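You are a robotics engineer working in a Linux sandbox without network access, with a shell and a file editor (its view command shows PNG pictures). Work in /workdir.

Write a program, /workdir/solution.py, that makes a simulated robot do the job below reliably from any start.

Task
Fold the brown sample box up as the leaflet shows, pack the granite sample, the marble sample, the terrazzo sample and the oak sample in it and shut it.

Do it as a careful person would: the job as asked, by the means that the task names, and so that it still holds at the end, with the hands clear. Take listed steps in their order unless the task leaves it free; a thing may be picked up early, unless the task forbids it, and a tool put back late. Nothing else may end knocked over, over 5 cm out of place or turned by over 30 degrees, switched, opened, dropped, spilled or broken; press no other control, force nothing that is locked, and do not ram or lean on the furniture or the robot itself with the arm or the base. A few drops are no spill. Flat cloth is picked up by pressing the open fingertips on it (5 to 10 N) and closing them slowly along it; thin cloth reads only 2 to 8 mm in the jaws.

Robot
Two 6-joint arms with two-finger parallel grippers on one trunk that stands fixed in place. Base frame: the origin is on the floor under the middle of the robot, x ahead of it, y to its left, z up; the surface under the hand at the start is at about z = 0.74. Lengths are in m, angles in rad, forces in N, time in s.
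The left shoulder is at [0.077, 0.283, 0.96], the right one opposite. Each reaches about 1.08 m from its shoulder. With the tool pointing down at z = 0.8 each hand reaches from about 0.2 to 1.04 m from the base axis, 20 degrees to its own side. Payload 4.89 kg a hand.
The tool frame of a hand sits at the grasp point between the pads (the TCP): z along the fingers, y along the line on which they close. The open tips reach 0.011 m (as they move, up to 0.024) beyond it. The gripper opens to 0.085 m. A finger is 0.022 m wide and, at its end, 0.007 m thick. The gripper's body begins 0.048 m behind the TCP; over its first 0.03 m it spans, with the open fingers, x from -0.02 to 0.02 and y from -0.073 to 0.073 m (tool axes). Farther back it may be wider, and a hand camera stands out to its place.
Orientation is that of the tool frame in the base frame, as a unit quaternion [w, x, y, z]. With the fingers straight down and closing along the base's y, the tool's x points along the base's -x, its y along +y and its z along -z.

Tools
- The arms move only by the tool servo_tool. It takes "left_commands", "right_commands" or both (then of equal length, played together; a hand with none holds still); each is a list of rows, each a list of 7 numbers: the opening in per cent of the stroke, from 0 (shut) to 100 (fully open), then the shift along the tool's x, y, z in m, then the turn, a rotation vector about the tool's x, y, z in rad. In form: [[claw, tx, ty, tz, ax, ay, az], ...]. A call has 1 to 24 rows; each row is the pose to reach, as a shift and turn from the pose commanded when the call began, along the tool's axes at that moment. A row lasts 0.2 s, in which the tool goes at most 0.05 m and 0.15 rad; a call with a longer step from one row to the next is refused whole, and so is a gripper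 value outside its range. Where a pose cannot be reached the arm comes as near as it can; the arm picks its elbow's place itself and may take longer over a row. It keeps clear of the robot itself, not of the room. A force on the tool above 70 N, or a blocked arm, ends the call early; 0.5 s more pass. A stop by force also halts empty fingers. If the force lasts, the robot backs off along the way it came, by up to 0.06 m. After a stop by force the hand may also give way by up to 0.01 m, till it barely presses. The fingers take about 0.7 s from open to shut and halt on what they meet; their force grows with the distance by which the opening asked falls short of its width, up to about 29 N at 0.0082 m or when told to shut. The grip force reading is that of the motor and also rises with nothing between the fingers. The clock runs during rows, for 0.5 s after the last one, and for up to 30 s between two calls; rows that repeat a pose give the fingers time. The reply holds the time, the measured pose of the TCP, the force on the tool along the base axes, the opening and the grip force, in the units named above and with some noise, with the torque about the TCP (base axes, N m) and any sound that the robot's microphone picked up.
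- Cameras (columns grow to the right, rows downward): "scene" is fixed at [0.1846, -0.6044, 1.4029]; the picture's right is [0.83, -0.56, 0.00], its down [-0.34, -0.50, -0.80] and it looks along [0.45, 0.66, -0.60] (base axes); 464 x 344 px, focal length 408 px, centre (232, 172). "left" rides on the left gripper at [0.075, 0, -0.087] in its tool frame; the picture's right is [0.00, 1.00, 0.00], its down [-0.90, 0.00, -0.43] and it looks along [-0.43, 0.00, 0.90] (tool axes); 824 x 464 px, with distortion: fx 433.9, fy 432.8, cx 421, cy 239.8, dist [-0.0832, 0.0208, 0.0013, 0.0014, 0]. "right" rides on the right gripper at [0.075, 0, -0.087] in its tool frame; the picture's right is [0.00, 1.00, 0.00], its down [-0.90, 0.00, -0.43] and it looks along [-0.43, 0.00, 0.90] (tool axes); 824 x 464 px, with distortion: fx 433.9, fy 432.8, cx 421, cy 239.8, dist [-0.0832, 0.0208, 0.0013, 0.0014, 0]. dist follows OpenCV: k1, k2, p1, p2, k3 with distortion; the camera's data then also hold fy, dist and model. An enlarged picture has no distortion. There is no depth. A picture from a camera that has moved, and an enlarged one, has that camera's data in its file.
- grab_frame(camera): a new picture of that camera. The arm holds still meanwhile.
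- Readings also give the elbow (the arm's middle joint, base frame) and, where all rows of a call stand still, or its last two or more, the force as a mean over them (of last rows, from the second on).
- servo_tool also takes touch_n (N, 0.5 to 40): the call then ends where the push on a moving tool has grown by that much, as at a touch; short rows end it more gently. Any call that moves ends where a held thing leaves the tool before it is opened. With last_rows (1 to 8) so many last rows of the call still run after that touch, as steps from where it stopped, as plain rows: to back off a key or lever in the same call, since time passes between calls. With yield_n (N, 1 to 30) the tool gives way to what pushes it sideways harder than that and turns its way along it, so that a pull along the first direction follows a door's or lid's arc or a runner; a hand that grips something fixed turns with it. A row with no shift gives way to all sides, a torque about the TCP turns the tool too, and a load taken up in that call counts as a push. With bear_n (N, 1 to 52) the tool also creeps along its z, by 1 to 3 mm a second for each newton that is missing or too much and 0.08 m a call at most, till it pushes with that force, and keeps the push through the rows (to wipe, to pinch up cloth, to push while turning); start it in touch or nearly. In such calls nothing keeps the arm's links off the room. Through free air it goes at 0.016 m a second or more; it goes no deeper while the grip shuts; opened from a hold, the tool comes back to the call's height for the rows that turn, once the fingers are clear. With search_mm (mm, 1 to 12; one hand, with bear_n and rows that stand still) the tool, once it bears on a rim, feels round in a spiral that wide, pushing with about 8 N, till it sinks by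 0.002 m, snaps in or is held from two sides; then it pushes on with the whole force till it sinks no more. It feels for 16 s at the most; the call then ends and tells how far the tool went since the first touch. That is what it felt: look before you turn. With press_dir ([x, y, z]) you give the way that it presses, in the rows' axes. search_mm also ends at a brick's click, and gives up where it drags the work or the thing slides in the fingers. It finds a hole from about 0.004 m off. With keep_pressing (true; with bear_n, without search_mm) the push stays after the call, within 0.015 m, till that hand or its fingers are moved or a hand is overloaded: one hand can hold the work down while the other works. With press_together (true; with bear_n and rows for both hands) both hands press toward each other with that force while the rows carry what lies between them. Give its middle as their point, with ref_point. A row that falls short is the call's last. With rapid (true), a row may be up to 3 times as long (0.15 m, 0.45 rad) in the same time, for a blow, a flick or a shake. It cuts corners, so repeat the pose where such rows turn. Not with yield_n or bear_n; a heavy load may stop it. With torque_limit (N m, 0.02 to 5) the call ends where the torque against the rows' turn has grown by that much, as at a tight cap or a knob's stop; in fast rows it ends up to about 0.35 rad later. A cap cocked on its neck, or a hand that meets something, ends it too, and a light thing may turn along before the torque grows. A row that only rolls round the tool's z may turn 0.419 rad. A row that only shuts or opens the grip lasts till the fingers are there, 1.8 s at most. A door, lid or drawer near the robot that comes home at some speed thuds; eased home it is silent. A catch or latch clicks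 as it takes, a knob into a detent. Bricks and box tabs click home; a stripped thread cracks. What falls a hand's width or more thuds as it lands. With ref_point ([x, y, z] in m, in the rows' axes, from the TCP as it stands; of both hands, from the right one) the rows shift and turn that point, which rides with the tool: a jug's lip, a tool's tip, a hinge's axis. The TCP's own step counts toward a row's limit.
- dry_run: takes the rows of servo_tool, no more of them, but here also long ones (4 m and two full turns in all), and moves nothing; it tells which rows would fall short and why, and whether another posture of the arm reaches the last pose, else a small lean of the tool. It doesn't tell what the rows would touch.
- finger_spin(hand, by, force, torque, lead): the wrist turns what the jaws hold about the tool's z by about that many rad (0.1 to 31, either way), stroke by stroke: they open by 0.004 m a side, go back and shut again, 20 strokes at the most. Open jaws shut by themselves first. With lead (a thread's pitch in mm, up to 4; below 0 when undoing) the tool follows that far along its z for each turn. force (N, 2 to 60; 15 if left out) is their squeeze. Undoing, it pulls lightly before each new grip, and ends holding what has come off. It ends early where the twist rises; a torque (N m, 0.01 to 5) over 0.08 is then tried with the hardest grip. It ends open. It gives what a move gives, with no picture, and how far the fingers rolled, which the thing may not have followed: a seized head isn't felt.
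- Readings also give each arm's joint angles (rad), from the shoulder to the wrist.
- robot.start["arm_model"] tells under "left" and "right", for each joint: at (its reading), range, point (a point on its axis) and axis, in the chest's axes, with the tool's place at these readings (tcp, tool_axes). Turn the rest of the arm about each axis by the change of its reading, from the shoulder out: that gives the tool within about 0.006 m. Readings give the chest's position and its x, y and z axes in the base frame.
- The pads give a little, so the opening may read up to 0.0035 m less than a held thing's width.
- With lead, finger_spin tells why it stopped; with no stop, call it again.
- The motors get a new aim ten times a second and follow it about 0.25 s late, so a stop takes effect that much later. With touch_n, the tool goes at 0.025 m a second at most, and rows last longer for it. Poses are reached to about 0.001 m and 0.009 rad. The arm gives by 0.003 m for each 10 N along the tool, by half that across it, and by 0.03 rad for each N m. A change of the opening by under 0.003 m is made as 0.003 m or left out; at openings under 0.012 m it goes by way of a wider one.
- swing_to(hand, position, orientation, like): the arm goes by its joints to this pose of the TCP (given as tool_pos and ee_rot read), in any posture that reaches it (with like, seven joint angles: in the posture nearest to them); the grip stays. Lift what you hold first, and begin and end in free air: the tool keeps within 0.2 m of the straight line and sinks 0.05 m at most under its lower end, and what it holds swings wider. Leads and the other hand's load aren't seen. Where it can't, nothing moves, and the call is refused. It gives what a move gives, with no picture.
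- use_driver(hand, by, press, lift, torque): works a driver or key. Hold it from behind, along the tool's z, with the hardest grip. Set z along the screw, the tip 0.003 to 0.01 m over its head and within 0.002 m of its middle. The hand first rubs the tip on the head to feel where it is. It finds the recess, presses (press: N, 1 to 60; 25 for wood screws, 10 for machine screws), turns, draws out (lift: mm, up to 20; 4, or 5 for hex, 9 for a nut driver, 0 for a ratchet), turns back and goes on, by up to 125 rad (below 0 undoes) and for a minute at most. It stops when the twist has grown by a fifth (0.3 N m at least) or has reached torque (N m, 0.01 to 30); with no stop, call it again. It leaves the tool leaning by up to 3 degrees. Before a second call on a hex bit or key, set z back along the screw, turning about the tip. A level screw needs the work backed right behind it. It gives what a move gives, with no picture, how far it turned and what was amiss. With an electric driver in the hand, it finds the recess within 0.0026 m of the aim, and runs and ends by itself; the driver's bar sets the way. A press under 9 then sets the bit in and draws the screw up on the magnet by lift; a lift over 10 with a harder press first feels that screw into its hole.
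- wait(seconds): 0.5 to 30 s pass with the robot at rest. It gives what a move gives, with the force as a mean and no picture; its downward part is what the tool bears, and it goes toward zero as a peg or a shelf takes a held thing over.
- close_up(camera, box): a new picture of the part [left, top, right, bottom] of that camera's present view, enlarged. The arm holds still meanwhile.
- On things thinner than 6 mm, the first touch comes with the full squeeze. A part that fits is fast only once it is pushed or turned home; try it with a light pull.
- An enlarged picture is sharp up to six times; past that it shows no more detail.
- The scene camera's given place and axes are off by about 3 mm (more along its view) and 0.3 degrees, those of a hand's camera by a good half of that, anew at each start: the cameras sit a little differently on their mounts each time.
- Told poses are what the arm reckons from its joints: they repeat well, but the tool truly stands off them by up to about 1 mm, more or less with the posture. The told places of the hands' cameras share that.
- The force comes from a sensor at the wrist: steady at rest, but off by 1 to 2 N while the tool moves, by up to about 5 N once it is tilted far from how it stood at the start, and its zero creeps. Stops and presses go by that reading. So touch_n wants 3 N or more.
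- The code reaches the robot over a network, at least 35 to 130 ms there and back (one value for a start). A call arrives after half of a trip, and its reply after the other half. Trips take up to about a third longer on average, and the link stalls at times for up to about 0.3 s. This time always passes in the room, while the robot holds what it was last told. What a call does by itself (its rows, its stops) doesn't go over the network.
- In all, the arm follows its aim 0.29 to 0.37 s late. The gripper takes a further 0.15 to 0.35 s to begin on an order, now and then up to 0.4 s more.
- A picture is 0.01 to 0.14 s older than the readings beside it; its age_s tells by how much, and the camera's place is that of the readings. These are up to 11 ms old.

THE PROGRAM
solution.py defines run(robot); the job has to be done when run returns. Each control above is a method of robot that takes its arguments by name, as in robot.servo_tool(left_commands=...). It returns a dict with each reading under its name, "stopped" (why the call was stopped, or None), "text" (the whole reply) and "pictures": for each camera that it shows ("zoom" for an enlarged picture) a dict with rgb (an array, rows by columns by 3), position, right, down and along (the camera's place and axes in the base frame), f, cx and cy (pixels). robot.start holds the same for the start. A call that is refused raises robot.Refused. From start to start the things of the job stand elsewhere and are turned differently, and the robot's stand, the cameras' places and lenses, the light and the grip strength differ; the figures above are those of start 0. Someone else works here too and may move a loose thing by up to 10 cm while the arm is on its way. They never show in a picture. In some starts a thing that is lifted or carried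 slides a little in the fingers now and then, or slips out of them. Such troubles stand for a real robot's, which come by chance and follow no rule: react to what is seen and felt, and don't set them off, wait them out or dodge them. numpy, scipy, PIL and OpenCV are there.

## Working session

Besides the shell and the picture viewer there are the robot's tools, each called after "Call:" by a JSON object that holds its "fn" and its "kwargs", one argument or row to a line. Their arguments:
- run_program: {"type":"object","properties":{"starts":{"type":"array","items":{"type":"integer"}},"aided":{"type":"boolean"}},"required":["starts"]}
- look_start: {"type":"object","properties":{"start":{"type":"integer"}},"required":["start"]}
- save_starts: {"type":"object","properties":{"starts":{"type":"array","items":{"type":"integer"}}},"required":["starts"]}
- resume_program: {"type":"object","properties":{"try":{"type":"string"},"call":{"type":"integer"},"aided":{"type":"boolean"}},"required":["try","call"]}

Start 0 reads:
t: 0.0
left_tool_pos: [0.5019, 0.3397, 1.0009]
left_ee_rot: [0.0, 0.0, 1.0, 0.001]
left_contact_force: [0.0, 0.0, 0.0]
left_wrist_torque: [0.0, 0.0, 0.0]
left_finger_gap: 0.0852
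left_grip_force: 0.1
left_joint angles: [-0.124, -0.089, 0.0, 2.026, 1.939, 1.573, -0.124]
left_elbow: [0.024, 0.408, 1.383]
right_tool_pos: [0.5455, -0.1267, 1.0419]
right_ee_rot: [0.001, 0.0, 1.0, 0.0]
right_contact_force: [0.0, 0.0, 0.0]
right_wrist_torque: [0.0, 0.0, 0.0]
right_finger_gap: 0.0852
right_grip_force: 0.1
right_joint angles: [0.305, 0.168, 0.0, 1.649, 1.817, 1.571, 0.305]
right_elbow: [0.125, -0.3921, 1.379]
chest position: [-0.0, -0.0, 0.96]
chest axes: [[1.0, -0.0004, 0.0], [0.0004, 1.0, 0.0], [0.0, 0.0, 1.0]]
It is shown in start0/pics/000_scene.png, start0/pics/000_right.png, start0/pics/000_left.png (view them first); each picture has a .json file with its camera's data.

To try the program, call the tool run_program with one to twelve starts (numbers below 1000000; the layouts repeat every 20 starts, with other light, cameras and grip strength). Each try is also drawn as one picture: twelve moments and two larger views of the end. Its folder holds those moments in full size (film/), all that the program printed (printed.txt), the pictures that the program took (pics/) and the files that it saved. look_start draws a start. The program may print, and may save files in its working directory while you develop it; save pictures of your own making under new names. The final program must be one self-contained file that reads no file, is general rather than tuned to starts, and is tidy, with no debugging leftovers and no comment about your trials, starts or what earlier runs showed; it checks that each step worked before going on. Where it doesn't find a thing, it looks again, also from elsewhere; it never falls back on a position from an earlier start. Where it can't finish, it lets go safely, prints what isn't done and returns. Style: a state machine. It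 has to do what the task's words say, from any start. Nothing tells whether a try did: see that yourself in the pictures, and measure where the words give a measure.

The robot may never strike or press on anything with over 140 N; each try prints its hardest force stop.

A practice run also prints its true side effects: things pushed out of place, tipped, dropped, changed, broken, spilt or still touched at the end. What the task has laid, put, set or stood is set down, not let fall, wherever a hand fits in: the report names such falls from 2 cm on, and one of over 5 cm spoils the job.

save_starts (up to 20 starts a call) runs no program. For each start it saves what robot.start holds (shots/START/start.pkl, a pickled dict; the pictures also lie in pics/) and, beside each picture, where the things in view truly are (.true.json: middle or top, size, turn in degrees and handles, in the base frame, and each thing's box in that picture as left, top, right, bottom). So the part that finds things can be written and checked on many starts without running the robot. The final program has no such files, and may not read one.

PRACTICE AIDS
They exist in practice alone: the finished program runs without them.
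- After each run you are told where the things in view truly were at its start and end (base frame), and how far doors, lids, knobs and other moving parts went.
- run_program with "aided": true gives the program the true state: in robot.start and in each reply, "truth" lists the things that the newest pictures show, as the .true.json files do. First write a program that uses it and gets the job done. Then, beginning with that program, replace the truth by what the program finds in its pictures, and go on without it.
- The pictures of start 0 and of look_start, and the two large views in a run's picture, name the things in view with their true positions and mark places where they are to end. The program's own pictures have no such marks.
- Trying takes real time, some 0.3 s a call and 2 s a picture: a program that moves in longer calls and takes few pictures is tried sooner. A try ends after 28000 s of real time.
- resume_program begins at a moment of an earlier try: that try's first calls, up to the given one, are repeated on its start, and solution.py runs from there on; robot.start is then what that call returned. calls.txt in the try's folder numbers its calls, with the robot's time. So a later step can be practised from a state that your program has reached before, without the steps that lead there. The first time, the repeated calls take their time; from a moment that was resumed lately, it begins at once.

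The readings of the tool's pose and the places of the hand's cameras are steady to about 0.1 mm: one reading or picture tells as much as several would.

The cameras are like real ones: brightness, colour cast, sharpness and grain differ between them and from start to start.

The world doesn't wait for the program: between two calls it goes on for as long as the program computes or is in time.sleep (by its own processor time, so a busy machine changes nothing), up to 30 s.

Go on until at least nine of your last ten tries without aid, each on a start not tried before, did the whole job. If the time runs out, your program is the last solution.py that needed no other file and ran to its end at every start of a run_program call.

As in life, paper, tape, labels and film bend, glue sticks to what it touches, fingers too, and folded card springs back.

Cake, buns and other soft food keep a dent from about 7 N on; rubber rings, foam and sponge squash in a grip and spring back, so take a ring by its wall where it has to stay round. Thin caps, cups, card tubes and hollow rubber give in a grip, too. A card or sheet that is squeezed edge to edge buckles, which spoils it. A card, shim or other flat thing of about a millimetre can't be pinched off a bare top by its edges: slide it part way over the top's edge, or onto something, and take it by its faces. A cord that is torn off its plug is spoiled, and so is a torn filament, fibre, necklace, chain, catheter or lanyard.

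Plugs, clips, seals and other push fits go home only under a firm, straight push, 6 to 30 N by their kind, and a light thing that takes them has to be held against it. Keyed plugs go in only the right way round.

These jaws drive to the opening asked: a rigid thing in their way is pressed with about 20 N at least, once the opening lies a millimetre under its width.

```bash
cd /workdir; ls -laR . | head -50; cat start0/pics/*.json; nproc; free -g; python3 -c "import cv2, scipy, numpy; print(cv2.__version__, scipy.__version__, numpy.__version__)"
```

```text
.:
total 16
drwxr-xr-x  4 agent agent 4096 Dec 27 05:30 .
drwxr-xr-x 22 root  root  4096 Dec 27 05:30 ..
drwxr-xr-x  2 agent agent 4096 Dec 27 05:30 pics
drwxr-xr-x  3 agent agent 4096 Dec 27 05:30 start0

./pics:
total 8
drwxr-xr-x 2 agent agent 4096 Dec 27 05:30 .
drwxr-xr-x 4 agent agent 4096 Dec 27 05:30 ..

./start0:
total 12
drwxr-xr-x 3 agent agent 4096 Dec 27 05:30 .
drwxr-xr-x 4 agent agent 4096 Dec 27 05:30 ..
drwxr-xr-x 2 agent agent 4096 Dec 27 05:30 pics

./start0/pics:
total 1328
drwxr-xr-x 2 agent agent   4096 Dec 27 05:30 .
drwxr-xr-x 3 agent agent   4096 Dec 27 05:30 ..
-rw-r--r-- 1 agent agent    271 Jan  1  1970 000_left.json
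-rw-r--r-- 1 agent agent 495971 Jan  1  1970 000_left.png
-rw-r--r-- 1 agent agent    273 Jan  1  1970 000_right.json
-rw-r--r-- 1 agent agent 538660 Jan  1  1970 000_right.png
-rw-r--r-- 1 agent agent    198 Jan  1  1970 000_scene.json
-rw-r--r-- 1 agent agent 296899 Jan  1  1970 000_scene.png
{"position": [0.427, 0.339, 1.0879], "right": [-0.0005, 1.0, 0.0012], "down": [0.9024, -0.0001, 0.4309], "along": [0.4309, 0.0012, -0.9024], "f": 433.9, "cx": 421.0, "cy": 239.8, "fy": 432.8, "dist": [-0.0832, 0.0208, 0.0013, 0.0014, 0], "model": "radial", "age_s": 0.04}{"position": [0.4704, -0.1264, 1.1295], "right": [-0.0007, 1.0, 0.0008], "down": [0.9021, 0.0003, 0.4315], "along": [0.4315, 0.001, -0.9021], "f": 433.9, "cx": 421.0, "cy": 239.8, "fy": 432.8, "dist": [-0.0832, 0.0208, 0.0013, 0.0014, 0], "model": "radial", "age_s": 0.021}{"position": [0.1846, -0.6044, 1.4029], "right": [0.8281, -0.5606, 0.0], "down": [-0.3365, -0.497, -0.7999], "along": [0.4484, 0.6623, -0.6002], "f": 407.9, "cx": 232.0, "cy": 172.0, "age_s": 0.067}2
               total        used        free      shared  buff/cache   available
Mem:               3           0           3           0           0           3
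Swap:              0           0           0
4.12.0 1.16.1 2.3.5
```

View /workdir/start0/pics/000_scene.png

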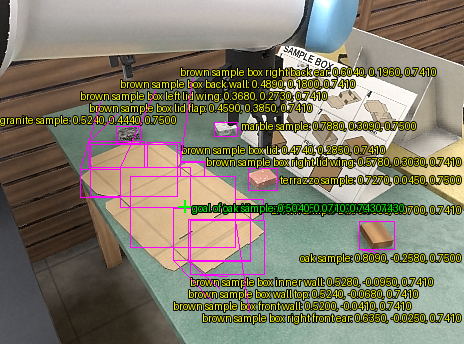

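View /workdir/start0/pics/000_right.png

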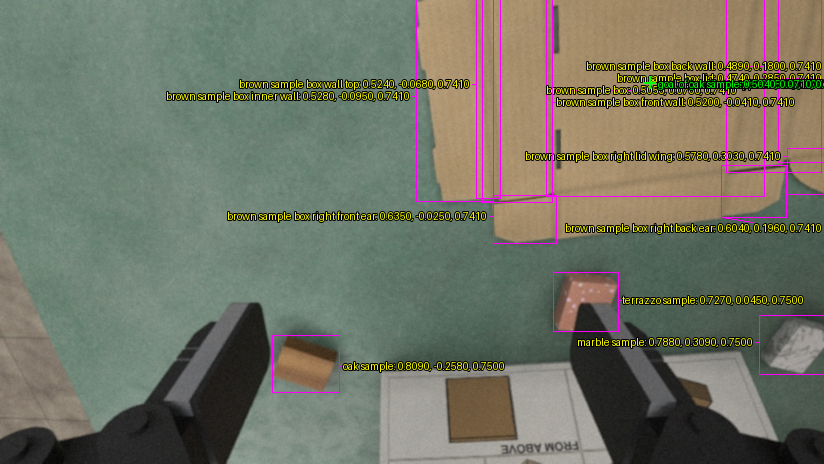

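View /workdir/start0/pics/000_left.png

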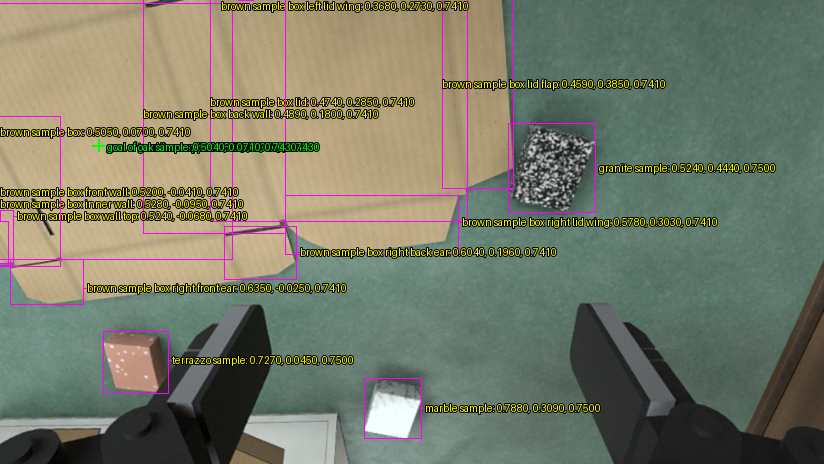

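Call:
{"fn": "save_starts", "kwargs": {
  "starts": [0,1,2,3,4,5,6,7,8,9,10,11,12,13,14,15,16,17,18,19]
}}

```text
shots/0: start.pkl, pics/000_scene.true.json, pics/000_right.true.json, pics/000_left.true.json
shots/1: start.pkl, pics/000_scene.true.json, pics/000_right.true.json, pics/000_left.true.json
shots/2: start.pkl, pics/000_scene.true.json, pics/000_right.true.json, pics/000_left.true.json
shots/3: start.pkl, pics/000_scene.true.json, pics/000_right.true.json, pics/000_left.true.json
shots/4: start.pkl, pics/000_scene.true.json, pics/000_right.true.json, pics/000_left.true.json
shots/5: start.pkl, pics/000_scene.true.json, pics/000_right.true.json, pics/000_left.true.json
shots/6: start.pkl, pics/000_scene.true.json, pics/000_right.true.json, pics/000_left.true.json
shots/7: start.pkl, pics/000_scene.true.json, pics/000_right.true.json, pics/000_left.true.json
shots/8: start.pkl, pics/000_scene.true.json, pics/000_right.true.json, pics/000_left.true.json
shots/9: start.pkl, pics/000_scene.true.json, pics/000_right.true.json, pics/000_left.true.json
shots/10: start.pkl, pics/000_scene.true.json, pics/000_right.true.json, pics/000_left.true.json
shots/11: start.pkl, pics/000_scene.true.json, pics/000_right.true.json, pics/000_left.true.json
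shots/12: start.pkl, pics/000_scene.true.json, pics/000_right.true.json, pics/000_left.true.json
shots/13: start.pkl, pics/000_scene.true.json, pics/000_right.true.json, pics/000_left.true.json
shots/14: start.pkl, pics/000_scene.true.json, pics/000_right.true.json, pics/000_left.true.json
shots/15: start.pkl, pics/000_scene.true.json, pics/000_right.true.json, pics/000_left.true.json
shots/16: start.pkl, pics/000_scene.true.json, pics/000_right.true.json, pics/000_left.true.json
shots/17: start.pkl, pics/000_scene.true.json, pics/000_right.true.json, pics/000_left.true.json
shots/18: start.pkl, pics/000_scene.true.json, pics/000_right.true.json, pics/000_left.true.json
shots/19: start.pkl, pics/000_scene.true.json, pics/000_right.true.json, pics/000_left.true.json
```

```bash
cd /workdir; ls -R shots/0; cat shots/0/pics/000_scene.true.json | python3 -m json.tool --compact | head -c 9000; echo; python3 -c "
import pickle
d=pickle.load(open('shots/0/start.pkl','rb'))
for k,v in d.items():
    if k!='pictures': print(k, v)
    else:
        for c,p in v.items(): print(c, {a:(b.shape if a=='rgb' else b) for a,b in p.items()})
"
```

```text
shots/0:
pics
start.pkl

shots/0/pics:
000_left.json
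000_left.png
000_left.true.json
000_right.json
000_right.png
000_right.true.json
000_scene.json
000_scene.png
000_scene.true.json
{"time_s":0.0,"things":[{"name":"brown sample box","centre":[0.505,0.07,0.741],"size":[0.183,0.173,0.003],"yaw":8.0,"tilt":0,"foot_top_z":[0.74,0.743],"box":[130,176,235,247]},{"name":"granite sample","centre":[0.524,0.444,0.75],"size":[0.048,0.06,0.02],"yaw":-103.0,"tilt":0,"foot_top_z":[0.74,0.76],"box":[116,126,140,143]},{"name":"brown sample box inside","top":[0.504,0.071,0.743],"size":[0.156,0.136],"yaw":8.0},{"name":"marble sample","centre":[0.788,0.309,0.75],"size":[0.048,0.06,0.02],"yaw":-105.0,"tilt":0,"foot_top_z":[0.74,0.76],"box":[214,122,237,136]},{"name":"terrazzo sample","centre":[0.727,0.045,0.75],"size":[0.048,0.06,0.02],"yaw":84.0,"tilt":0,"foot_top_z":[0.74,0.76],"box":[248,168,277,190]},{"name":"oak sample","centre":[0.809,-0.258,0.75],"size":[0.048,0.06,0.02],"yaw":-23.0,"tilt":0,"foot_top_z":[0.74,0.76],"box":[359,221,394,249]},{"name":"brown sample box lid","centre":[0.474,0.285,0.741],"moves":"turns","axis":[0.99,0.14,0.0],"pivot":[0.485,0.204,0.741],"now":0.0,"shut_open":[90.0,0.0],"box":[90,144,177,196]},{"name":"brown sample box lid flap","centre":[0.459,0.385,0.741],"handles":[[0.458,0.398,0.741]],"moves":"turns","axis":[0.99,0.14,0.0],"pivot":[0.462,0.365,0.741],"now":0.0,"shut_open":[90.0,0.0],"box":[89,141,144,167]},{"name":"brown sample box right lid wing","centre":[0.578,0.303,0.741],"handles":[[0.591,0.316,0.741]],"moves":"turns","axis":[0.14,-0.99,0.0],"pivot":[0.56,0.297,0.741],"now":0.0,"shut_open":[90.0,0.0],"box":[147,142,180,167]},{"name":"brown sample box left lid wing","centre":[0.368,0.273,0.741],"handles":[[0.353,0.282,0.741]],"moves":"turns","axis":[-0.14,0.99,0.0],"pivot":[0.388,0.272,0.741],"now":0.0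,"shut_open":[90.0,0.0],"box":[80,169,120,197]},{"name":"brown sample box inner wall","centre":[0.528,-0.095,0.741],"handles":[[0.531,-0.111,0.741]],"moves":"turns","axis":[-0.99,-0.14,0.0],"pivot":[0.525,-0.071,0.741],"now":-0.0,"shut_open":[90.0,0.0],"box":[190,220,264,274]},{"name":"brown sample box back wall","centre":[0.489,0.18,0.741],"moves":"turns","axis":[0.99,0.14,0.0],"pivot":[0.492,0.155,0.741],"now":-0.0,"shut_open":[90.0,0.0],"box":[120,167,190,207]},{"name":"brown sample box wall top","centre":[0.524,-0.068,0.741],"moves":"turns","axis":[-0.99,-0.14,0.0],"pivot":[0.524,-0.065,0.741],"now":-0.0,"shut_open":[90.0,0.0],"box":[188,219,250,261]},{"name":"brown sample box right back ear","centre":[0.604,0.196,0.741],"handles":[[0.597,0.216,0.741]],"moves":"turns","axis":[0.99,0.14,0.0],"pivot":[0.608,0.168,0.741],"now":0.0,"shut_open":[90.0,0.0],"box":[180,161,204,176]},{"name":"brown sample box front wall","centre":[0.52,-0.041,0.741],"moves":"turns","axis":[-0.99,-0.14,0.0],"pivot":[0.517,-0.016,0.741],"now":-0.0,"shut_open":[90.0,0.0],"box":[173,208,250,260]},{"name":"brown sample box right front ear","centre":[0.635,-0.025,0.741],"handles":[[0.634,-0.048,0.741]],"moves":"turns","axis":[-0.99,-0.14,0.0],"pivot":[0.632,0.004,0.741],"now":-0.0,"shut_open":[90.0,0.0],"box":[235,199,263,220]}]}

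stopped None
text t: 0.0
left_tool_pos: [0.5019, 0.3397, 1.0009]
left_ee_rot: [0.0, 0.0, 1.0, 0.001]
left_contact_force: [0.0, 0.0, 0.0]
left_wrist_torque: [0.0, 0.0, 0.0]
left_finger_gap: 0.0852
left_grip_force: 0.1
left_joint angles: [-0.124, -0.089, 0.0, 2.026, 1.939, 1.573, -0.124]
left_elbow: [0.024, 0.408, 1.383]
right_tool_pos: [0.5455, -0.1267, 1.0419]
right_ee_rot: [0.001, 0.0, 1.0, 0.0]
right_contact_force: [0.0, 0.0, 0.0]
right_wrist_torque: [0.0, 0.0, 0.0]
right_finger_gap: 0.0852
right_grip_force: 0.1
right_joint angles: [0.305, 0.168, 0.0, 1.649, 1.817, 1.571, 0.305]
right_elbow: [0.125, -0.3921, 1.379]
chest position: [-0.0, -0.0, 0.96]
chest axes: [[1.0, -0.0004, 0.0], [0.0004, 1.0, 0.0], [0.0, 0.0, 1.0]]
t 0.0
left_tool_pos [0.5019, 0.3397, 1.0009]
left_ee_rot [0.0, 0.0, 1.0, 0.001]
left_contact_force [0.0, 0.0, 0.0]
left_wrist_torque [0.0, 0.0, 0.0]
left_finger_gap 0.0852
left_grip_force 0.1
left_joint angles [-0.124, -0.089, 0.0, 2.026, 1.939, 1.573, -0.124]
left_elbow [0.024, 0.408, 1.383]
right_tool_pos [0.5455, -0.1267, 1.0419]
right_ee_rot [0.001, 0.0, 1.0, 0.0]
right_contact_force [0.0, 0.0, 0.0]
right_wrist_torque [0.0, 0.0, 0.0]
right_finger_gap 0.0852
right_grip_force 0.1
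right_joint angles [0.305, 0.168, 0.0, 1.649, 1.817, 1.571, 0.305]
right_elbow [0.125, -0.3921, 1.379]
chest position [-0.0, -0.0, 0.96]
chest axes [[1.0, -0.0004, 0.0], [0.0004, 1.0, 0.0], [0.0, 0.0, 1.0]]
scene {'position': array([ 0.1846, -0.6044,  1.4029]), 'right': array([ 0.8281, -0.5606,  0.    ]), 'down': array([-0.3365, -0.497 , -0.7999]), 'along': array([ 0.4484,  0.6623, -0.6002]), 'f': 407.9, 'cx': 232.0, 'cy': 172.0, 'age_s': 0.067, 'rgb': (344, 464, 3)}
right {'position': array([ 0.4704, -0.1264,  1.1295]), 'right': array([-7.e-04,  1.e+00,  8.e-04]), 'down': array([9.021e-01, 3.000e-04, 4.315e-01]), 'along': array([ 0.4315,  0.001 , -0.9021]), 'f': 433.9, 'cx': 421.0, 'cy': 239.8, 'fy': 432.8, 'dist': array([-0.0832,  0.0208,  0.0013,  0.0014,  0.    ]), 'model': 'radial', 'age_s': 0.021, 'rgb': (464, 824, 3)}
left {'position': array([0.427 , 0.339 , 1.0879]), 'right': array([-5.0e-04,  1.0e+00,  1.2e-03]), 'down': array([ 9.024e-01, -1.000e-04,  4.309e-01]), 'along': array([ 0.4309,  0.0012, -0.9024]), 'f': 433.9, 'cx': 421.0, 'cy': 239.8, 'fy': 432.8, 'dist': array([-0.0832,  0.0208,  0.0013,  0.0014,  0.    ]), 'model': 'radial', 'age_s': 0.04, 'rgb': (464, 824, 3)}
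arm_model {'left': {'at': [-0.12357, -0.08814, 0.0, 2.02598, 1.93854, 1.57184, -0.12339], 'range': [[-2.96706, 2.96706], [-1.65806, 1.95477], [0.0, 0.0], [0.03491, 2.86234], [-1.15192, 4.76475], [-2.96706, 2.96706], [-3.05433, 3.05433]], 'point': [[0.06, 0.42, 0.0], [0.077, 0.2831, 0.0], [0.077, 0.2831, 0.0], [0.0237, 0.4084, 0.4233], [0.3868, 0.4535, 0.2827], [0.4025, 0.3275, 0.2827], [0.5018, 0.34, 0.1828]], 'axis': [[0.0, 0.0, -1.0], [-0.1233, 0.9924, 0.0], [0.0, 0.0, 0.0], [-0.1233, 0.9924, 0.0], [0.1233, -0.9924, 0.0], [0.9924, 0.1233, 0.0008], [-0.0006, -0.0012, 1.0]], 'slides': [False, False, False, False, False, False, False], 'tcp': [0.5019, 0.3401, 0.0407], 'tool_axes': [[-1.0, -0.0001, -0.0006], [-0.0001, 1.0, 0.0012], [0.0006, 0.0012, -1.0]]}, 'right': {'at': [0.30526, 0.1672, 0.0, 1.64881, 1.81759, 1.57045, 0.30473], 'range': [[-2.96706, 2.96706], [-1.65806, 1.95477], [0.0, 0.0], [0.03491, 2.86234], [-1.15192, 4.76475], [-2.96706, 2.96706], [-3.05433, 3.05433]], 'point': [[0.06, -0.42, 0.0], [0.0185, -0.2884, 0.0], [0.0185, -0.2884, 0.0], [0.1254, -0.3921, 0.4191], [0.4881, -0.2778, 0.3239], [0.4499, -0.1567, 0.3239], [0.5454, -0.1265, 0.224]], 'axis': [[0.0, 0.0, 1.0], [-0.3005, 0.9538, 0.0], [0.0, 0.0, 0.0], [-0.3005, 0.9538, 0.0], [0.3005, -0.9538, 0.0], [-0.9538, -0.3005, -0.0014], [0.0012, 0.0008, -1.0]], 'slides': [False, False, False, False, False, False, False], 'tcp': [0.5456, -0.1264, 0.082], 'tool_axes': [[-1.0, -0.0004, -0.0012], [-0.0004, 1.0, 0.0008], [0.0012, 0.0008, -1.0]]}}
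```

```bash
cd /workdir; cat > /tmp/m.py <<'E'
import cv2, numpy as np, json
for cam in ['scene']:
    ims=[cv2.imread(f'shots/{i}/pics/000_{cam}.png') for i in range(20)]
    for k in range(2):
        s=ims[k*10:k*10+10]+[np.zeros_like(ims[0])]*2
        cv2.imwrite(f'/tmp/{cam}_{k}.png',np.vstack([np.hstack(s[r*4:r*4+4]) for r in range(3)]))
for i in range(20):
    T={}
    for c in ['scene','left','right']:
        for t in json.load(open(f'shots/{i}/pics/000_{c}.true.json'))['things']:
            T[t['name']]=t
    print(i, [(n.replace('brown sample ','').replace(' sample',''),t.get('centre',t.get('top')),t.get('size'),t.get('yaw')) for n,t in T.items() if 'size' in t])
E
python3 /tmp/m.py
```

```text
0 [('box', [0.505, 0.07, 0.741], [0.183, 0.173, 0.003], 8.0), ('granite', [0.524, 0.444, 0.75], [0.048, 0.06, 0.02], -103.0), ('box inside', [0.504, 0.071, 0.743], [0.156, 0.136], 8.0), ('marble', [0.788, 0.309, 0.75], [0.048, 0.06, 0.02], -105.0), ('terrazzo', [0.727, 0.045, 0.75], [0.048, 0.06, 0.02], 84.0), ('oak', [0.809, -0.258, 0.75], [0.048, 0.06, 0.02], -23.0)]
1 [('box', [0.496, 0.032, 0.741], [0.183, 0.173, 0.003], -19.0), ('granite', [0.506, 0.425, 0.75], [0.048, 0.06, 0.02], 98.0), ('box inside', [0.496, 0.034, 0.743], [0.156, 0.136], -19.0), ('marble', [0.755, 0.331, 0.75], [0.048, 0.06, 0.02], 178.0), ('terrazzo', [0.578, -0.289, 0.75], [0.048, 0.06, 0.02], -79.0), ('oak', [0.593, -0.389, 0.75], [0.048, 0.06, 0.02], -126.0)]
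2 [('box', [0.639, 0.069, 0.741], [0.183, 0.173, 0.003], -7.0), ('granite', [0.89, 0.255, 0.75], [0.048, 0.06, 0.02], 39.0), ('box inside', [0.64, 0.071, 0.743], [0.156, 0.136], -7.0), ('marble', [0.704, 0.469, 0.75], [0.048, 0.06, 0.02], -118.0), ('terrazzo', [0.87, -0.113, 0.75], [0.048, 0.06, 0.02], -143.0), ('oak', [0.733, -0.385, 0.75], [0.048, 0.06, 0.02], -162.0)]
3 [('box', [0.555, 0.065, 0.741], [0.183, 0.173, 0.003], -13.0), ('granite', [0.776, 0.363, 0.75], [0.048, 0.06, 0.02], -61.0), ('box inside', [0.556, 0.067, 0.743], [0.156, 0.136], -13.0), ('marble', [0.596, 0.53, 0.75], [0.048, 0.06, 0.02], -4.0), ('terrazzo', [0.517, -0.255, 0.75], [0.048, 0.06, 0.02], 79.0), ('oak', [0.748, -0.045, 0.75], [0.048, 0.06, 0.02], 151.0)]
4 [('box', [0.533, -0.074, 0.741], [0.183, 0.173, 0.003], 17.0), ('granite', [0.545, 0.325, 0.75], [0.048, 0.06, 0.02], 66.0), ('box inside', [0.533, -0.072, 0.743], [0.156, 0.136], 17.0), ('marble', [0.665, 0.159, 0.75], [0.048, 0.06, 0.02], 11.0), ('terrazzo', [0.471, -0.412, 0.75], [0.048, 0.06, 0.02], 117.0), ('oak', [0.648, -0.331, 0.75], [0.048, 0.06, 0.02], -75.0)]
5 [('box', [0.66, 0.067, 0.741], [0.183, 0.173, 0.003], 25.0), ('granite', [0.728, 0.475, 0.75], [0.048, 0.06, 0.02], 2.0), ('box inside', [0.659, 0.069, 0.743], [0.156, 0.136], 25.0), ('marble', [0.858, 0.452, 0.75], [0.048, 0.06, 0.02], 154.0), ('terrazzo', [0.569, -0.228, 0.75], [0.048, 0.06, 0.02], -168.0), ('oak', [0.875, -0.26, 0.75], [0.048, 0.06, 0.02], 139.0)]
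6 [('box', [0.562, 0.185, 0.741], [0.183, 0.173, 0.003], 141.0), ('granite', [0.683, 0.487, 0.75], [0.048, 0.06, 0.02], -27.0), ('box inside', [0.56, 0.183, 0.743], [0.156, 0.136], 141.0), ('marble', [0.77, 0.336, 0.75], [0.048, 0.06, 0.02], 165.0), ('terrazzo', [0.867, -0.32, 0.75], [0.048, 0.06, 0.02], -26.0), ('oak', [0.59, -0.308, 0.75], [0.048, 0.06, 0.02], 62.0)]
7 [('box', [0.631, -0.108, 0.741], [0.183, 0.173, 0.003], 27.0), ('granite', [0.787, 0.292, 0.75], [0.048, 0.06, 0.02], 24.0), ('box inside', [0.63, -0.107, 0.743], [0.156, 0.136], 27.0), ('marble', [0.829, -0.052, 0.75], [0.048, 0.06, 0.02], 49.0), ('terrazzo', [0.832, -0.277, 0.75], [0.048, 0.06, 0.02], -136.0), ('oak', [0.699, -0.516, 0.75], [0.048, 0.06, 0.02], 137.0)]
8 [('box', [0.556, 0.039, 0.741], [0.183, 0.173, 0.003], -150.0), ('granite', [0.469, 0.399, 0.75], [0.048, 0.06, 0.02], -79.0), ('box inside', [0.557, 0.038, 0.743], [0.156, 0.136], -150.0), ('marble', [0.626, 0.309, 0.75], [0.048, 0.06, 0.02], -65.0), ('terrazzo', [0.512, -0.379, 0.75], [0.048, 0.06, 0.02], -67.0), ('oak', [0.679, -0.446, 0.75], [0.048, 0.06, 0.02], 89.0)]
9 [('box', [0.498, 0.097, 0.741], [0.183, 0.173, 0.003], 18.0), ('granite', [0.636, 0.362, 0.75], [0.048, 0.06, 0.02], 1.0), ('box inside', [0.498, 0.099, 0.743], [0.156, 0.136], 18.0), ('marble', [0.472, 0.485, 0.75], [0.048, 0.06, 0.02], 44.0), ('terrazzo', [0.669, -0.198, 0.75], [0.048, 0.06, 0.02], -113.0), ('oak', [0.665, -0.082, 0.75], [0.048, 0.06, 0.02], 140.0), ('leaflet', [0.86, 0.064, 0.873], [0.42, 0.193, 0.265], -90.0)]
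10 [('box', [0.533, 0.113, 0.741], [0.183, 0.173, 0.003], 1.0), ('granite', [0.465, 0.487, 0.75], [0.048, 0.06, 0.02], -16.0), ('box inside', [0.533, 0.114, 0.743], [0.156, 0.136], 1.0), ('marble', [0.653, 0.515, 0.75], [0.048, 0.06, 0.02], -96.0), ('terrazzo', [0.693, -0.159, 0.75], [0.048, 0.06, 0.02], -68.0), ('oak', [0.397, -0.23, 0.75], [0.048, 0.06, 0.02], -10.0)]
11 [('box', [0.602, -0.043, 0.741], [0.183, 0.173, 0.003], 25.0), ('granite', [0.832, 0.127, 0.75], [0.048, 0.06, 0.02], 149.0), ('box inside', [0.601, -0.041, 0.743], [0.156, 0.136], 25.0), ('marble', [0.685, 0.328, 0.75], [0.048, 0.06, 0.02], -36.0), ('terrazzo', [0.54, -0.33, 0.75], [0.048, 0.06, 0.02], 140.0), ('oak', [0.727, -0.367, 0.75], [0.048, 0.06, 0.02], -82.0)]
12 [('box', [0.617, 0.083, 0.741], [0.183, 0.173, 0.003], 31.0), ('granite', [0.55, 0.474, 0.75], [0.048, 0.06, 0.02], 0.0), ('box inside', [0.616, 0.084, 0.743], [0.156, 0.136], 31.0), ('marble', [0.887, 0.3, 0.75], [0.048, 0.06, 0.02], 146.0), ('terrazzo', [0.574, -0.303, 0.75], [0.048, 0.06, 0.02], -126.0), ('oak', [0.84, -0.064, 0.75], [0.048, 0.06, 0.02], -167.0)]
13 [('box', [0.445, -0.104, 0.741], [0.183, 0.173, 0.003], -15.0), ('granite', [0.381, 0.316, 0.75], [0.048, 0.06, 0.02], -129.0), ('box inside', [0.446, -0.103, 0.743], [0.156, 0.136], -15.0), ('marble', [0.67, 0.317, 0.75], [0.048, 0.06, 0.02], 123.0), ('terrazzo', [0.695, -0.446, 0.75], [0.048, 0.06, 0.02], -169.0), ('oak', [0.63, -0.218, 0.75], [0.048, 0.06, 0.02], 149.0), ('leaflet', [0.827, -0.121, 0.873], [0.42, 0.193, 0.265], -87.0)]
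14 [('box', [0.559, -0.06, 0.741], [0.183, 0.173, 0.003], -166.0), ('granite', [0.629, 0.382, 0.75], [0.048, 0.06, 0.02], 55.0), ('box inside', [0.559, -0.062, 0.743], [0.156, 0.136], -166.0), ('marble', [0.842, 0.247, 0.75], [0.048, 0.06, 0.02], -103.0), ('terrazzo', [0.652, -0.485, 0.75], [0.048, 0.06, 0.02], 113.0), ('oak', [0.799, -0.125, 0.75], [0.048, 0.06, 0.02], -113.0)]
15 [('box', [0.665, 0.019, 0.741], [0.183, 0.173, 0.003], 5.0), ('granite', [0.643, 0.416, 0.75], [0.048, 0.06, 0.02], 177.0), ('box inside', [0.665, 0.021, 0.743], [0.156, 0.136], 5.0), ('marble', [0.775, 0.371, 0.75], [0.048, 0.06, 0.02], 29.0), ('terrazzo', [0.836, -0.179, 0.75], [0.048, 0.06, 0.02], -43.0), ('oak', [0.754, -0.315, 0.75], [0.048, 0.06, 0.02], -129.0)]
16 [('box', [0.535, -0.033, 0.741], [0.183, 0.173, 0.003], 4.0), ('granite', [0.609, 0.339, 0.75], [0.048, 0.06, 0.02], -3.0), ('box inside', [0.535, -0.032, 0.743], [0.156, 0.136], 4.0), ('marble', [0.678, 0.249, 0.75], [0.048, 0.06, 0.02], 40.0), ('terrazzo', [0.556, -0.441, 0.75], [0.048, 0.06, 0.02], -10.0), ('oak', [0.608, -0.315, 0.75], [0.048, 0.06, 0.02], 70.0)]
17 [('box', [0.63, 0.003, 0.741], [0.183, 0.173, 0.003], -163.0), ('granite', [0.765, 0.195, 0.75], [0.048, 0.06, 0.02], 144.0), ('box inside', [0.631, 0.001, 0.743], [0.156, 0.136], -163.0), ('marble', [0.612, 0.372, 0.75], [0.048, 0.06, 0.02], -81.0), ('terrazzo', [0.89, -0.469, 0.75], [0.048, 0.06, 0.02], -19.0), ('oak', [0.614, -0.458, 0.75], [0.048, 0.06, 0.02], 104.0)]
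18 [('box', [0.617, 0.007, 0.741], [0.183, 0.173, 0.003], 12.0), ('granite', [0.823, 0.177, 0.75], [0.048, 0.06, 0.02], 167.0), ('box inside', [0.616, 0.009, 0.743], [0.156, 0.136], 12.0), ('marble', [0.735, 0.444, 0.75], [0.048, 0.06, 0.02], -49.0), ('terrazzo', [0.871, -0.227, 0.75], [0.048, 0.06, 0.02], -165.0), ('oak', [0.644, -0.389, 0.75], [0.048, 0.06, 0.02], -165.0)]
19 [('box', [0.548, -0.14, 0.741], [0.183, 0.173, 0.003], -24.0), ('granite', [0.794, 0.298, 0.75], [0.048, 0.06, 0.02], -153.0), ('box inside', [0.548, -0.138, 0.743], [0.156, 0.136], -24.0), ('marble', [0.619, 0.326, 0.75], [0.048, 0.06, 0.02], -8.0), ('terrazzo', [0.61, -0.545, 0.75], [0.048, 0.06, 0.02], 61.0), ('oak', [0.749, -0.39, 0.75], [0.048, 0.06, 0.02], 137.0)]
```

View /tmp/scene_0.png

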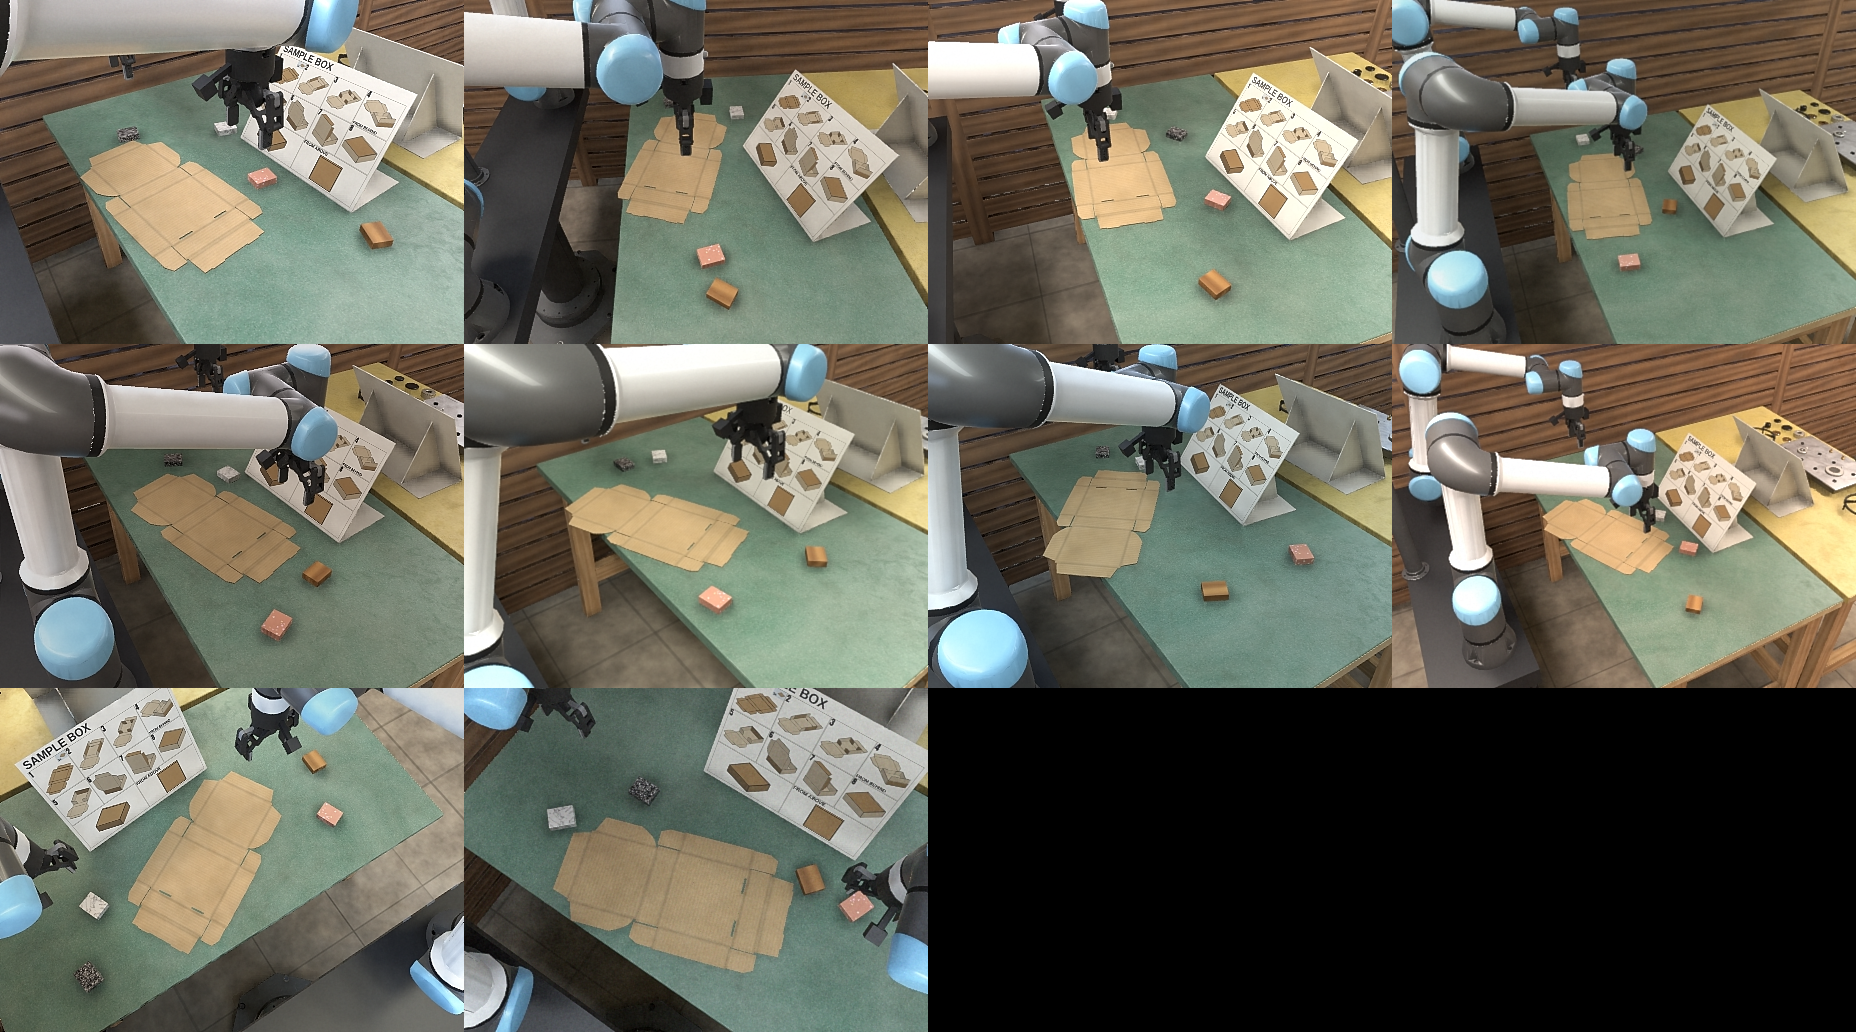

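View /tmp/scene_1.png

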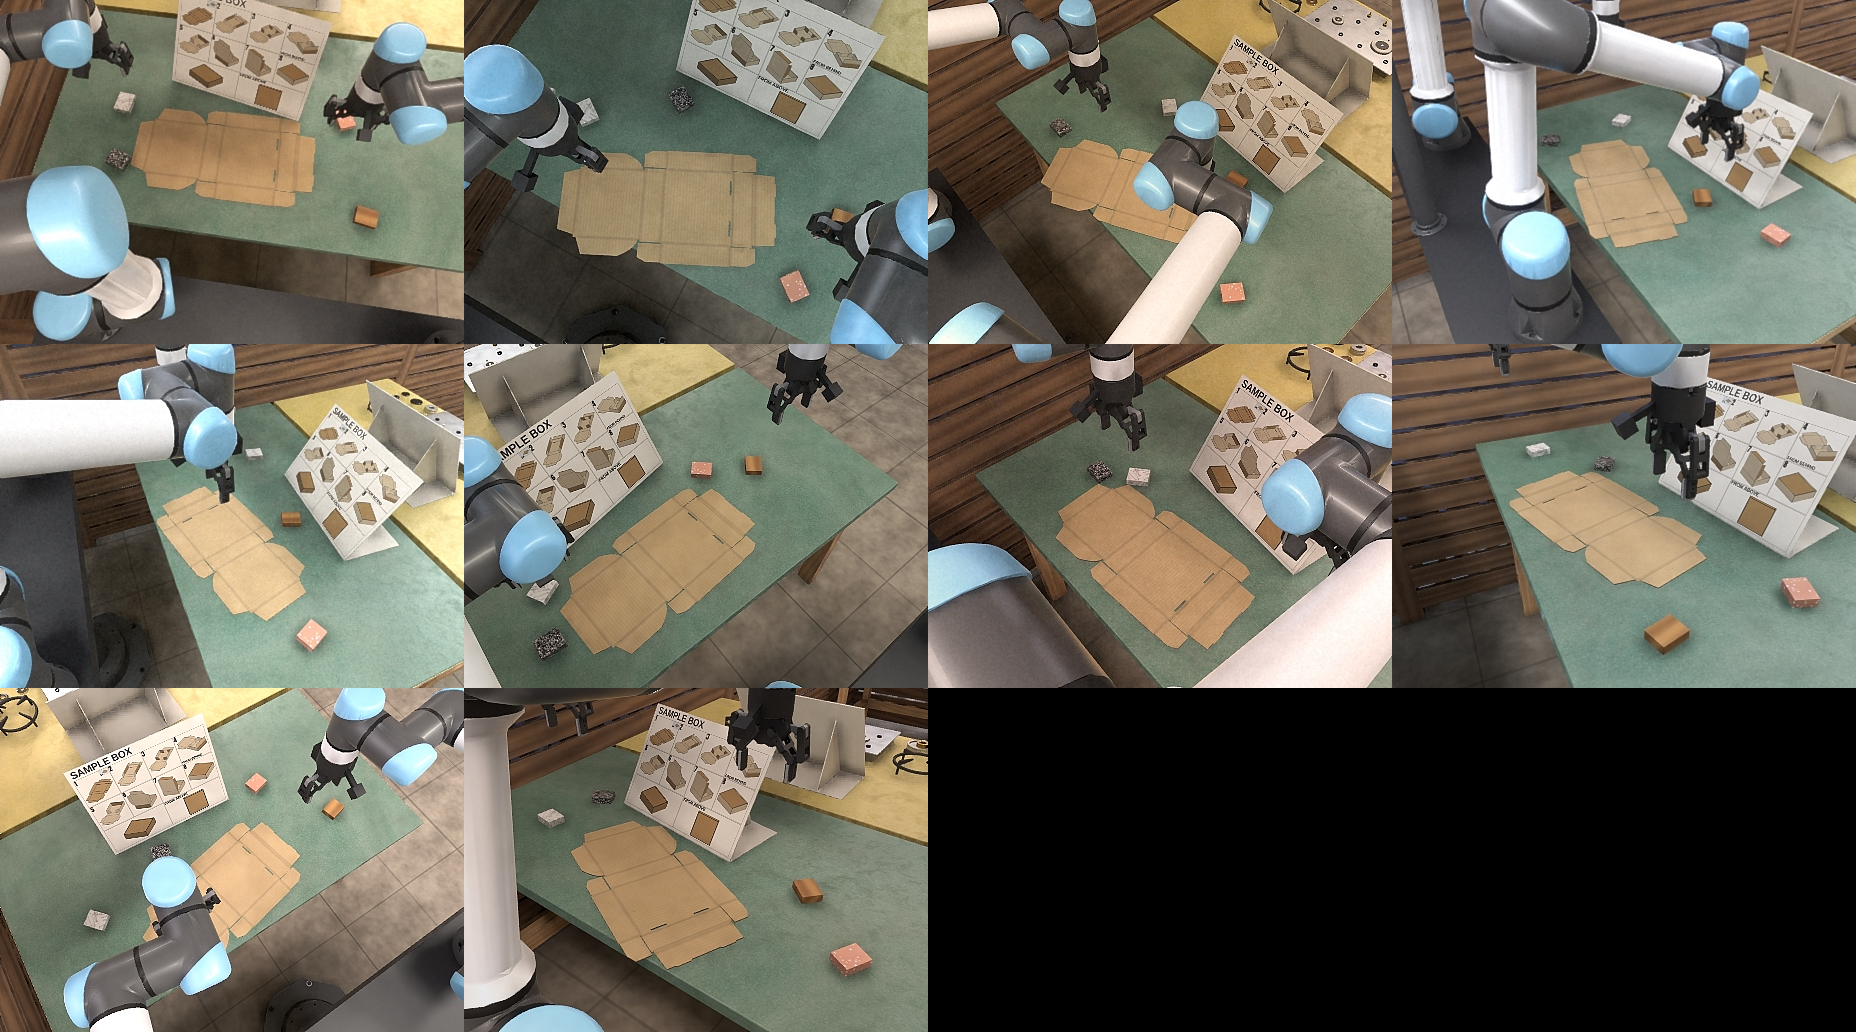

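```bash
mkdir -p /workdir/dev; cd /workdir; cat > solution.py <<'E'
import numpy as np, cv2, pickle, json
from scipy.spatial.transform import Rotation as Rot
def R_of(q): return Rot.from_quat([q[1],q[2],q[3],q[0]]).as_matrix()
def goto(robot, st, hand, p, R, claw=100):
    p0=np.array(st[hand+'_tool_pos']); R0=R_of(st[hand+'_ee_rot'])
    d=R0.T@(np.array(p)-p0); rv=Rot.from_matrix(R0.T@R).as_rotvec()
    n=int(max(np.linalg.norm(d)/0.045,np.linalg.norm(rv)/0.14))+1
    rows=[[claw,*(d*(i+1)/n),*(rv*(i+1)/n)] for i in range(n)]
    return robot.servo_tool(**{hand+'_commands':[[float(x) for x in r] for r in rows]})
def run(robot):
    st=robot.start
    print([k for k in dir(robot) if not k.startswith('_')])
    D=np.diag([-1.,1,-1])
    st=goto(robot,st,'left',[0.55,0.45,1.05],D)
    print(st['text']); print(st.keys()); print(json.dumps(st.get('truth')))
    st=goto(robot,st,'right',[0.62,0.06,1.08],Rot.from_rotvec([0,-0.5,0]).as_matrix()@D)
    r=robot.grab_frame(camera='right')
    print(r['text']); print(r.keys())
    for b in [[200,0,624,240],[200,0,420,130],[400,0,620,130],[200,110,420,240],[400,110,620,240]]:
        r=robot.close_up(camera='right',box=b)
    print(r['text'])
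    st=goto(robot,st,'right',[0.50,0.12,1.15],Rot.from_rotvec([0,0.43,0]).as_matrix()@D)
    r=robot.grab_frame(camera='right')
    print(json.dumps(r.get('truth')))
    r=robot.grab_frame(camera='scene')
E
```

```text
(no output)
```

Call:
{"fn": "run_program", "kwargs": {
  "starts": [9],
  "aided": true
}}

```text
start 9: the program ran to its end; ended at 6 s after 11 calls; force stops 0; side effects: none; picture: runs/002_start9/film.png
truly, at the start (base frame, m): brown sample box middle [0.498, 0.097, 0.741], turned 18.0 degrees; granite sample middle [0.636, 0.362, 0.75], turned 1.0 degrees; brown sample box inside top [0.498, 0.099, 0.743], turned 18.0 degrees; marble sample middle [0.472, 0.485, 0.75], turned 44.0 degrees; terrazzo sample middle [0.669, -0.198, 0.75], turned -113.0 degrees; oak sample middle [0.665, -0.082, 0.75], turned 140.0 degrees; brown sample box inner wall middle [0.55, -0.061, 0.741], turned to -0.0 degrees (shut 90.0, open 0.0); brown sample box wall top middle [0.542, -0.035, 0.741], turned to -0.0 degrees (shut 90.0, open 0.0); brown sample box right lid wing middle [0.53, 0.34, 0.741], turned to 0.0 degrees (shut 90.0, open 0.0); brown sample box front wall middle [0.533, -0.008, 0.741], turned to -0.0 degrees (shut 90.0, open 0.0); brown sample box right front ear middle [0.644, 0.027, 0.741], turned to -0.0 degrees (shut 90.0, open 0.0); brown sample box lid flap middle [0.399, 0.4, 0.741], turned to 0.0 degrees (shut 90.0, open 0.0); brown sample box left front ear middle [0.423, -0.046, 0.741], turned to -0.0 degrees (shut 90.0, open 0.0); brown sample box lid middle [0.43, 0.304, 0.741], turned to 0.0 degrees (shut 90.0, open 0.0); brown sample box right back ear middle [0.574, 0.239, 0.741], turned to 0.0 degrees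 (shut 90.0, open 0.0); leaflet middle [0.86, 0.064, 0.873], turned -90.0 degrees
truly, at the end (base frame, m): brown sample box middle [0.498, 0.097, 0.741], turned 18.0 degrees; granite sample middle [0.636, 0.362, 0.75], turned 1.0 degrees; brown sample box inside top [0.498, 0.099, 0.743], turned 18.0 degrees; marble sample middle [0.472, 0.485, 0.75], turned 44.0 degrees; terrazzo sample middle [0.669, -0.198, 0.75], turned -113.0 degrees; oak sample middle [0.665, -0.082, 0.75], turned 140.0 degrees; brown sample box right lid wing middle [0.53, 0.34, 0.741], turned to 0.0 degrees (shut 90.0, open 0.0); brown sample box lid flap middle [0.399, 0.4, 0.741], turned to 0.0 degrees (shut 90.0, open 0.0); brown sample box lid middle [0.43, 0.304, 0.741], turned to 0.0 degrees (shut 90.0, open 0.0); brown sample box right back ear middle [0.574, 0.239, 0.741], turned to 0.0 degrees (shut 90.0, open 0.0); brown sample box back wall middle [0.463, 0.203, 0.741], turned to -0.0 degrees (shut 90.0, open 0.0); brown sample box left lid wing middle [0.329, 0.274, 0.741], turned to 0.0 degrees (shut 90.0, open 0.0); brown sample box right side middle [0.609, 0.134, 0.741], turned to 0.0 degrees (shut 90.0, open 0.0); brown sample box left side middle [0.388, 0.061, 0.741], turned to 0.0 degrees (shut 90.0, open 0.0); brown sample box front wall middle [0.533, -0.008, 0.741], turned to -0.0 degrees (shut 90.0, open 0.0); brown sample box left back ear middle [0.353, 0.166, 0.741], turned to 0.0 degrees (shut 90.0, open 0.0)
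truly, parts that move: brown sample box inner wall turns from 90 (shut) to 0 (open) degrees: -0 at the start, -0 to -0 on the way, -0 at the end; brown sample box wall top turns from 90 (shut) to 0 (open) degrees: -0 at the start, -0 to -0 on the way, -0 at the end; brown sample box right lid wing turns from 90 (shut) to 0 (open) degrees: 0 at the start, 0 to 0 on the way, 0 at the end; brown sample box front wall turns from 90 (shut) to 0 (open) degrees: -0 at the start, -0 to -0 on the way, -0 at the end; brown sample box right front ear turns from 90 (shut) to 0 (open) degrees: -0 at the start, -0 to -0 on the way, -0 at the end; brown sample box lid flap turns from 90 (shut) to 0 (open) degrees: 0 at the start, 0 to 0 on the way, 0 at the end; brown sample box left front ear turns from 90 (shut) to 0 (open) degrees: -0 at the start, -0 to -0 on the way, -0 at the end; brown sample box lid turns from 90 (shut) to 0 (open) degrees: 0 at the start, 0 to 0 on the way, 0 at the end
}, {"name": "marble sample", "centre": [0.472, 0.485, 0.75], "size": [0.048, 0.06, 0.02], "yaw": 44.0, "tilt": 0, "foot_top_z": [0.74, 0.76]}, {"name": "terrazzo sample", "centre": [0.669, -0.198, 0.75], "size": [0.048, 0.06, 0.02], "yaw": -113.0, "tilt": 0, "foot_top_z": [0.74, 0.76]}, {"name": "oak sample", "centre": [0.665, -0.082, 0.75], "size": [0.048, 0.06, 0.02], "yaw": 140.0, "tilt": 0, "foot_top_z": [0.74, 0.76]}, {"name": "brown sample box right lid wing", "centre": [0.53, 0.34, 0.741], "handles": [[0.54, 0.355, 0.741]], "moves": "turns", "axis": [0.31, -0.95, 0.0], "pivot": [0.513, 0.331, 0.741], "now": 0.0, "shut_open": [90.0, 0.0]}, {"name": "brown sample box lid flap", "centre": [0.399, 0.4, 0.741], "handles": [[0.394, 0.412, 0.741]], "moves": "turns", "axis": [0.95, 0.31, 0.0],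 "pivot": [0.405, 0.381, 0.741], "now": 0.0, "shut_open": [90.0, 0.0]}, {"name": "brown sample box lid", "centre": [0.43, 0.304, 0.741], "moves": "turns", "axis": [0.95, 0.31, 0.0], "pivot": [0.456, 0.226, 0.741], "now": 0.0, "shut_open": [90.0, 0.0]}, {"name": "brown sample box right back ear", "centre": [0.574, 0.239, 0.741], "handles": [[0.563, 0.257, 0.741]], "moves": "turns", "axis": [0.95, 0.31, 0.0], "pivot": [0.583, 0.213, 0.741], "now": 0.0, "shut_open": [90.0, 0.0]}, {"name": "brown sample box back wall", "centre": [0.463, 0.203, 0.741], "moves": "turns", "axis": [0.95, 0.31, 0.0], "pivot": [0.471, 0.18, 0.741], "now": -0.0, "shut_open": [90.0, 0.0]}, {"name": "brown sample box left lid wing", "centre": [0.329, 0.274, 0.741], "handles": [[0.312, 0.28, 0.741]], "moves": "turns", "axis": [-0.31, 0.95, 0.0], "pivot": [0.348, 0.277, 0.741], "now": 0.0, "shut_open": [90.0, 0.0]}, {"name": "brown sample box right side", "centre": [0.609, 0.134, 0.741], "moves": "turns", "axis": [0.31, -0.95, 0.0], "pivot": [0.585, 0.126, 0.741], "now": 0.0, "shut_open": [90.0, 0.0]}, {"name": "brown sample box left side", "centre": [0.388, 0.061, 0.741], "moves": "turns", "axis": [-0.31, 0.95, 0.0], "pivot": [0.411, 0.069, 0.741], "now": 0.0, "shut_open": [90.0, 0.0]}, {"name": "brown sample box front wall", "centre": [0.533, -0.008, 0.741], "moves": "turns", "axis": [-0.95, -0.31, 0.0], "pivot": [0.525, 0.015, 0.741], "now": -0.0, "shut_open": [90.0, 0.0]}, {"name": "brown sample box left back ear", "centre": [0.353, 0.166, 0.741], "handles": [[0.356, 0.189, 0.741]], "moves": "turns", "axis": [0.95, 0.31, 0.0], "pivot": [0.361, 0.14, 0.741], "now": 0.0, "shut_open": [90.0, 0.0]}]
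```

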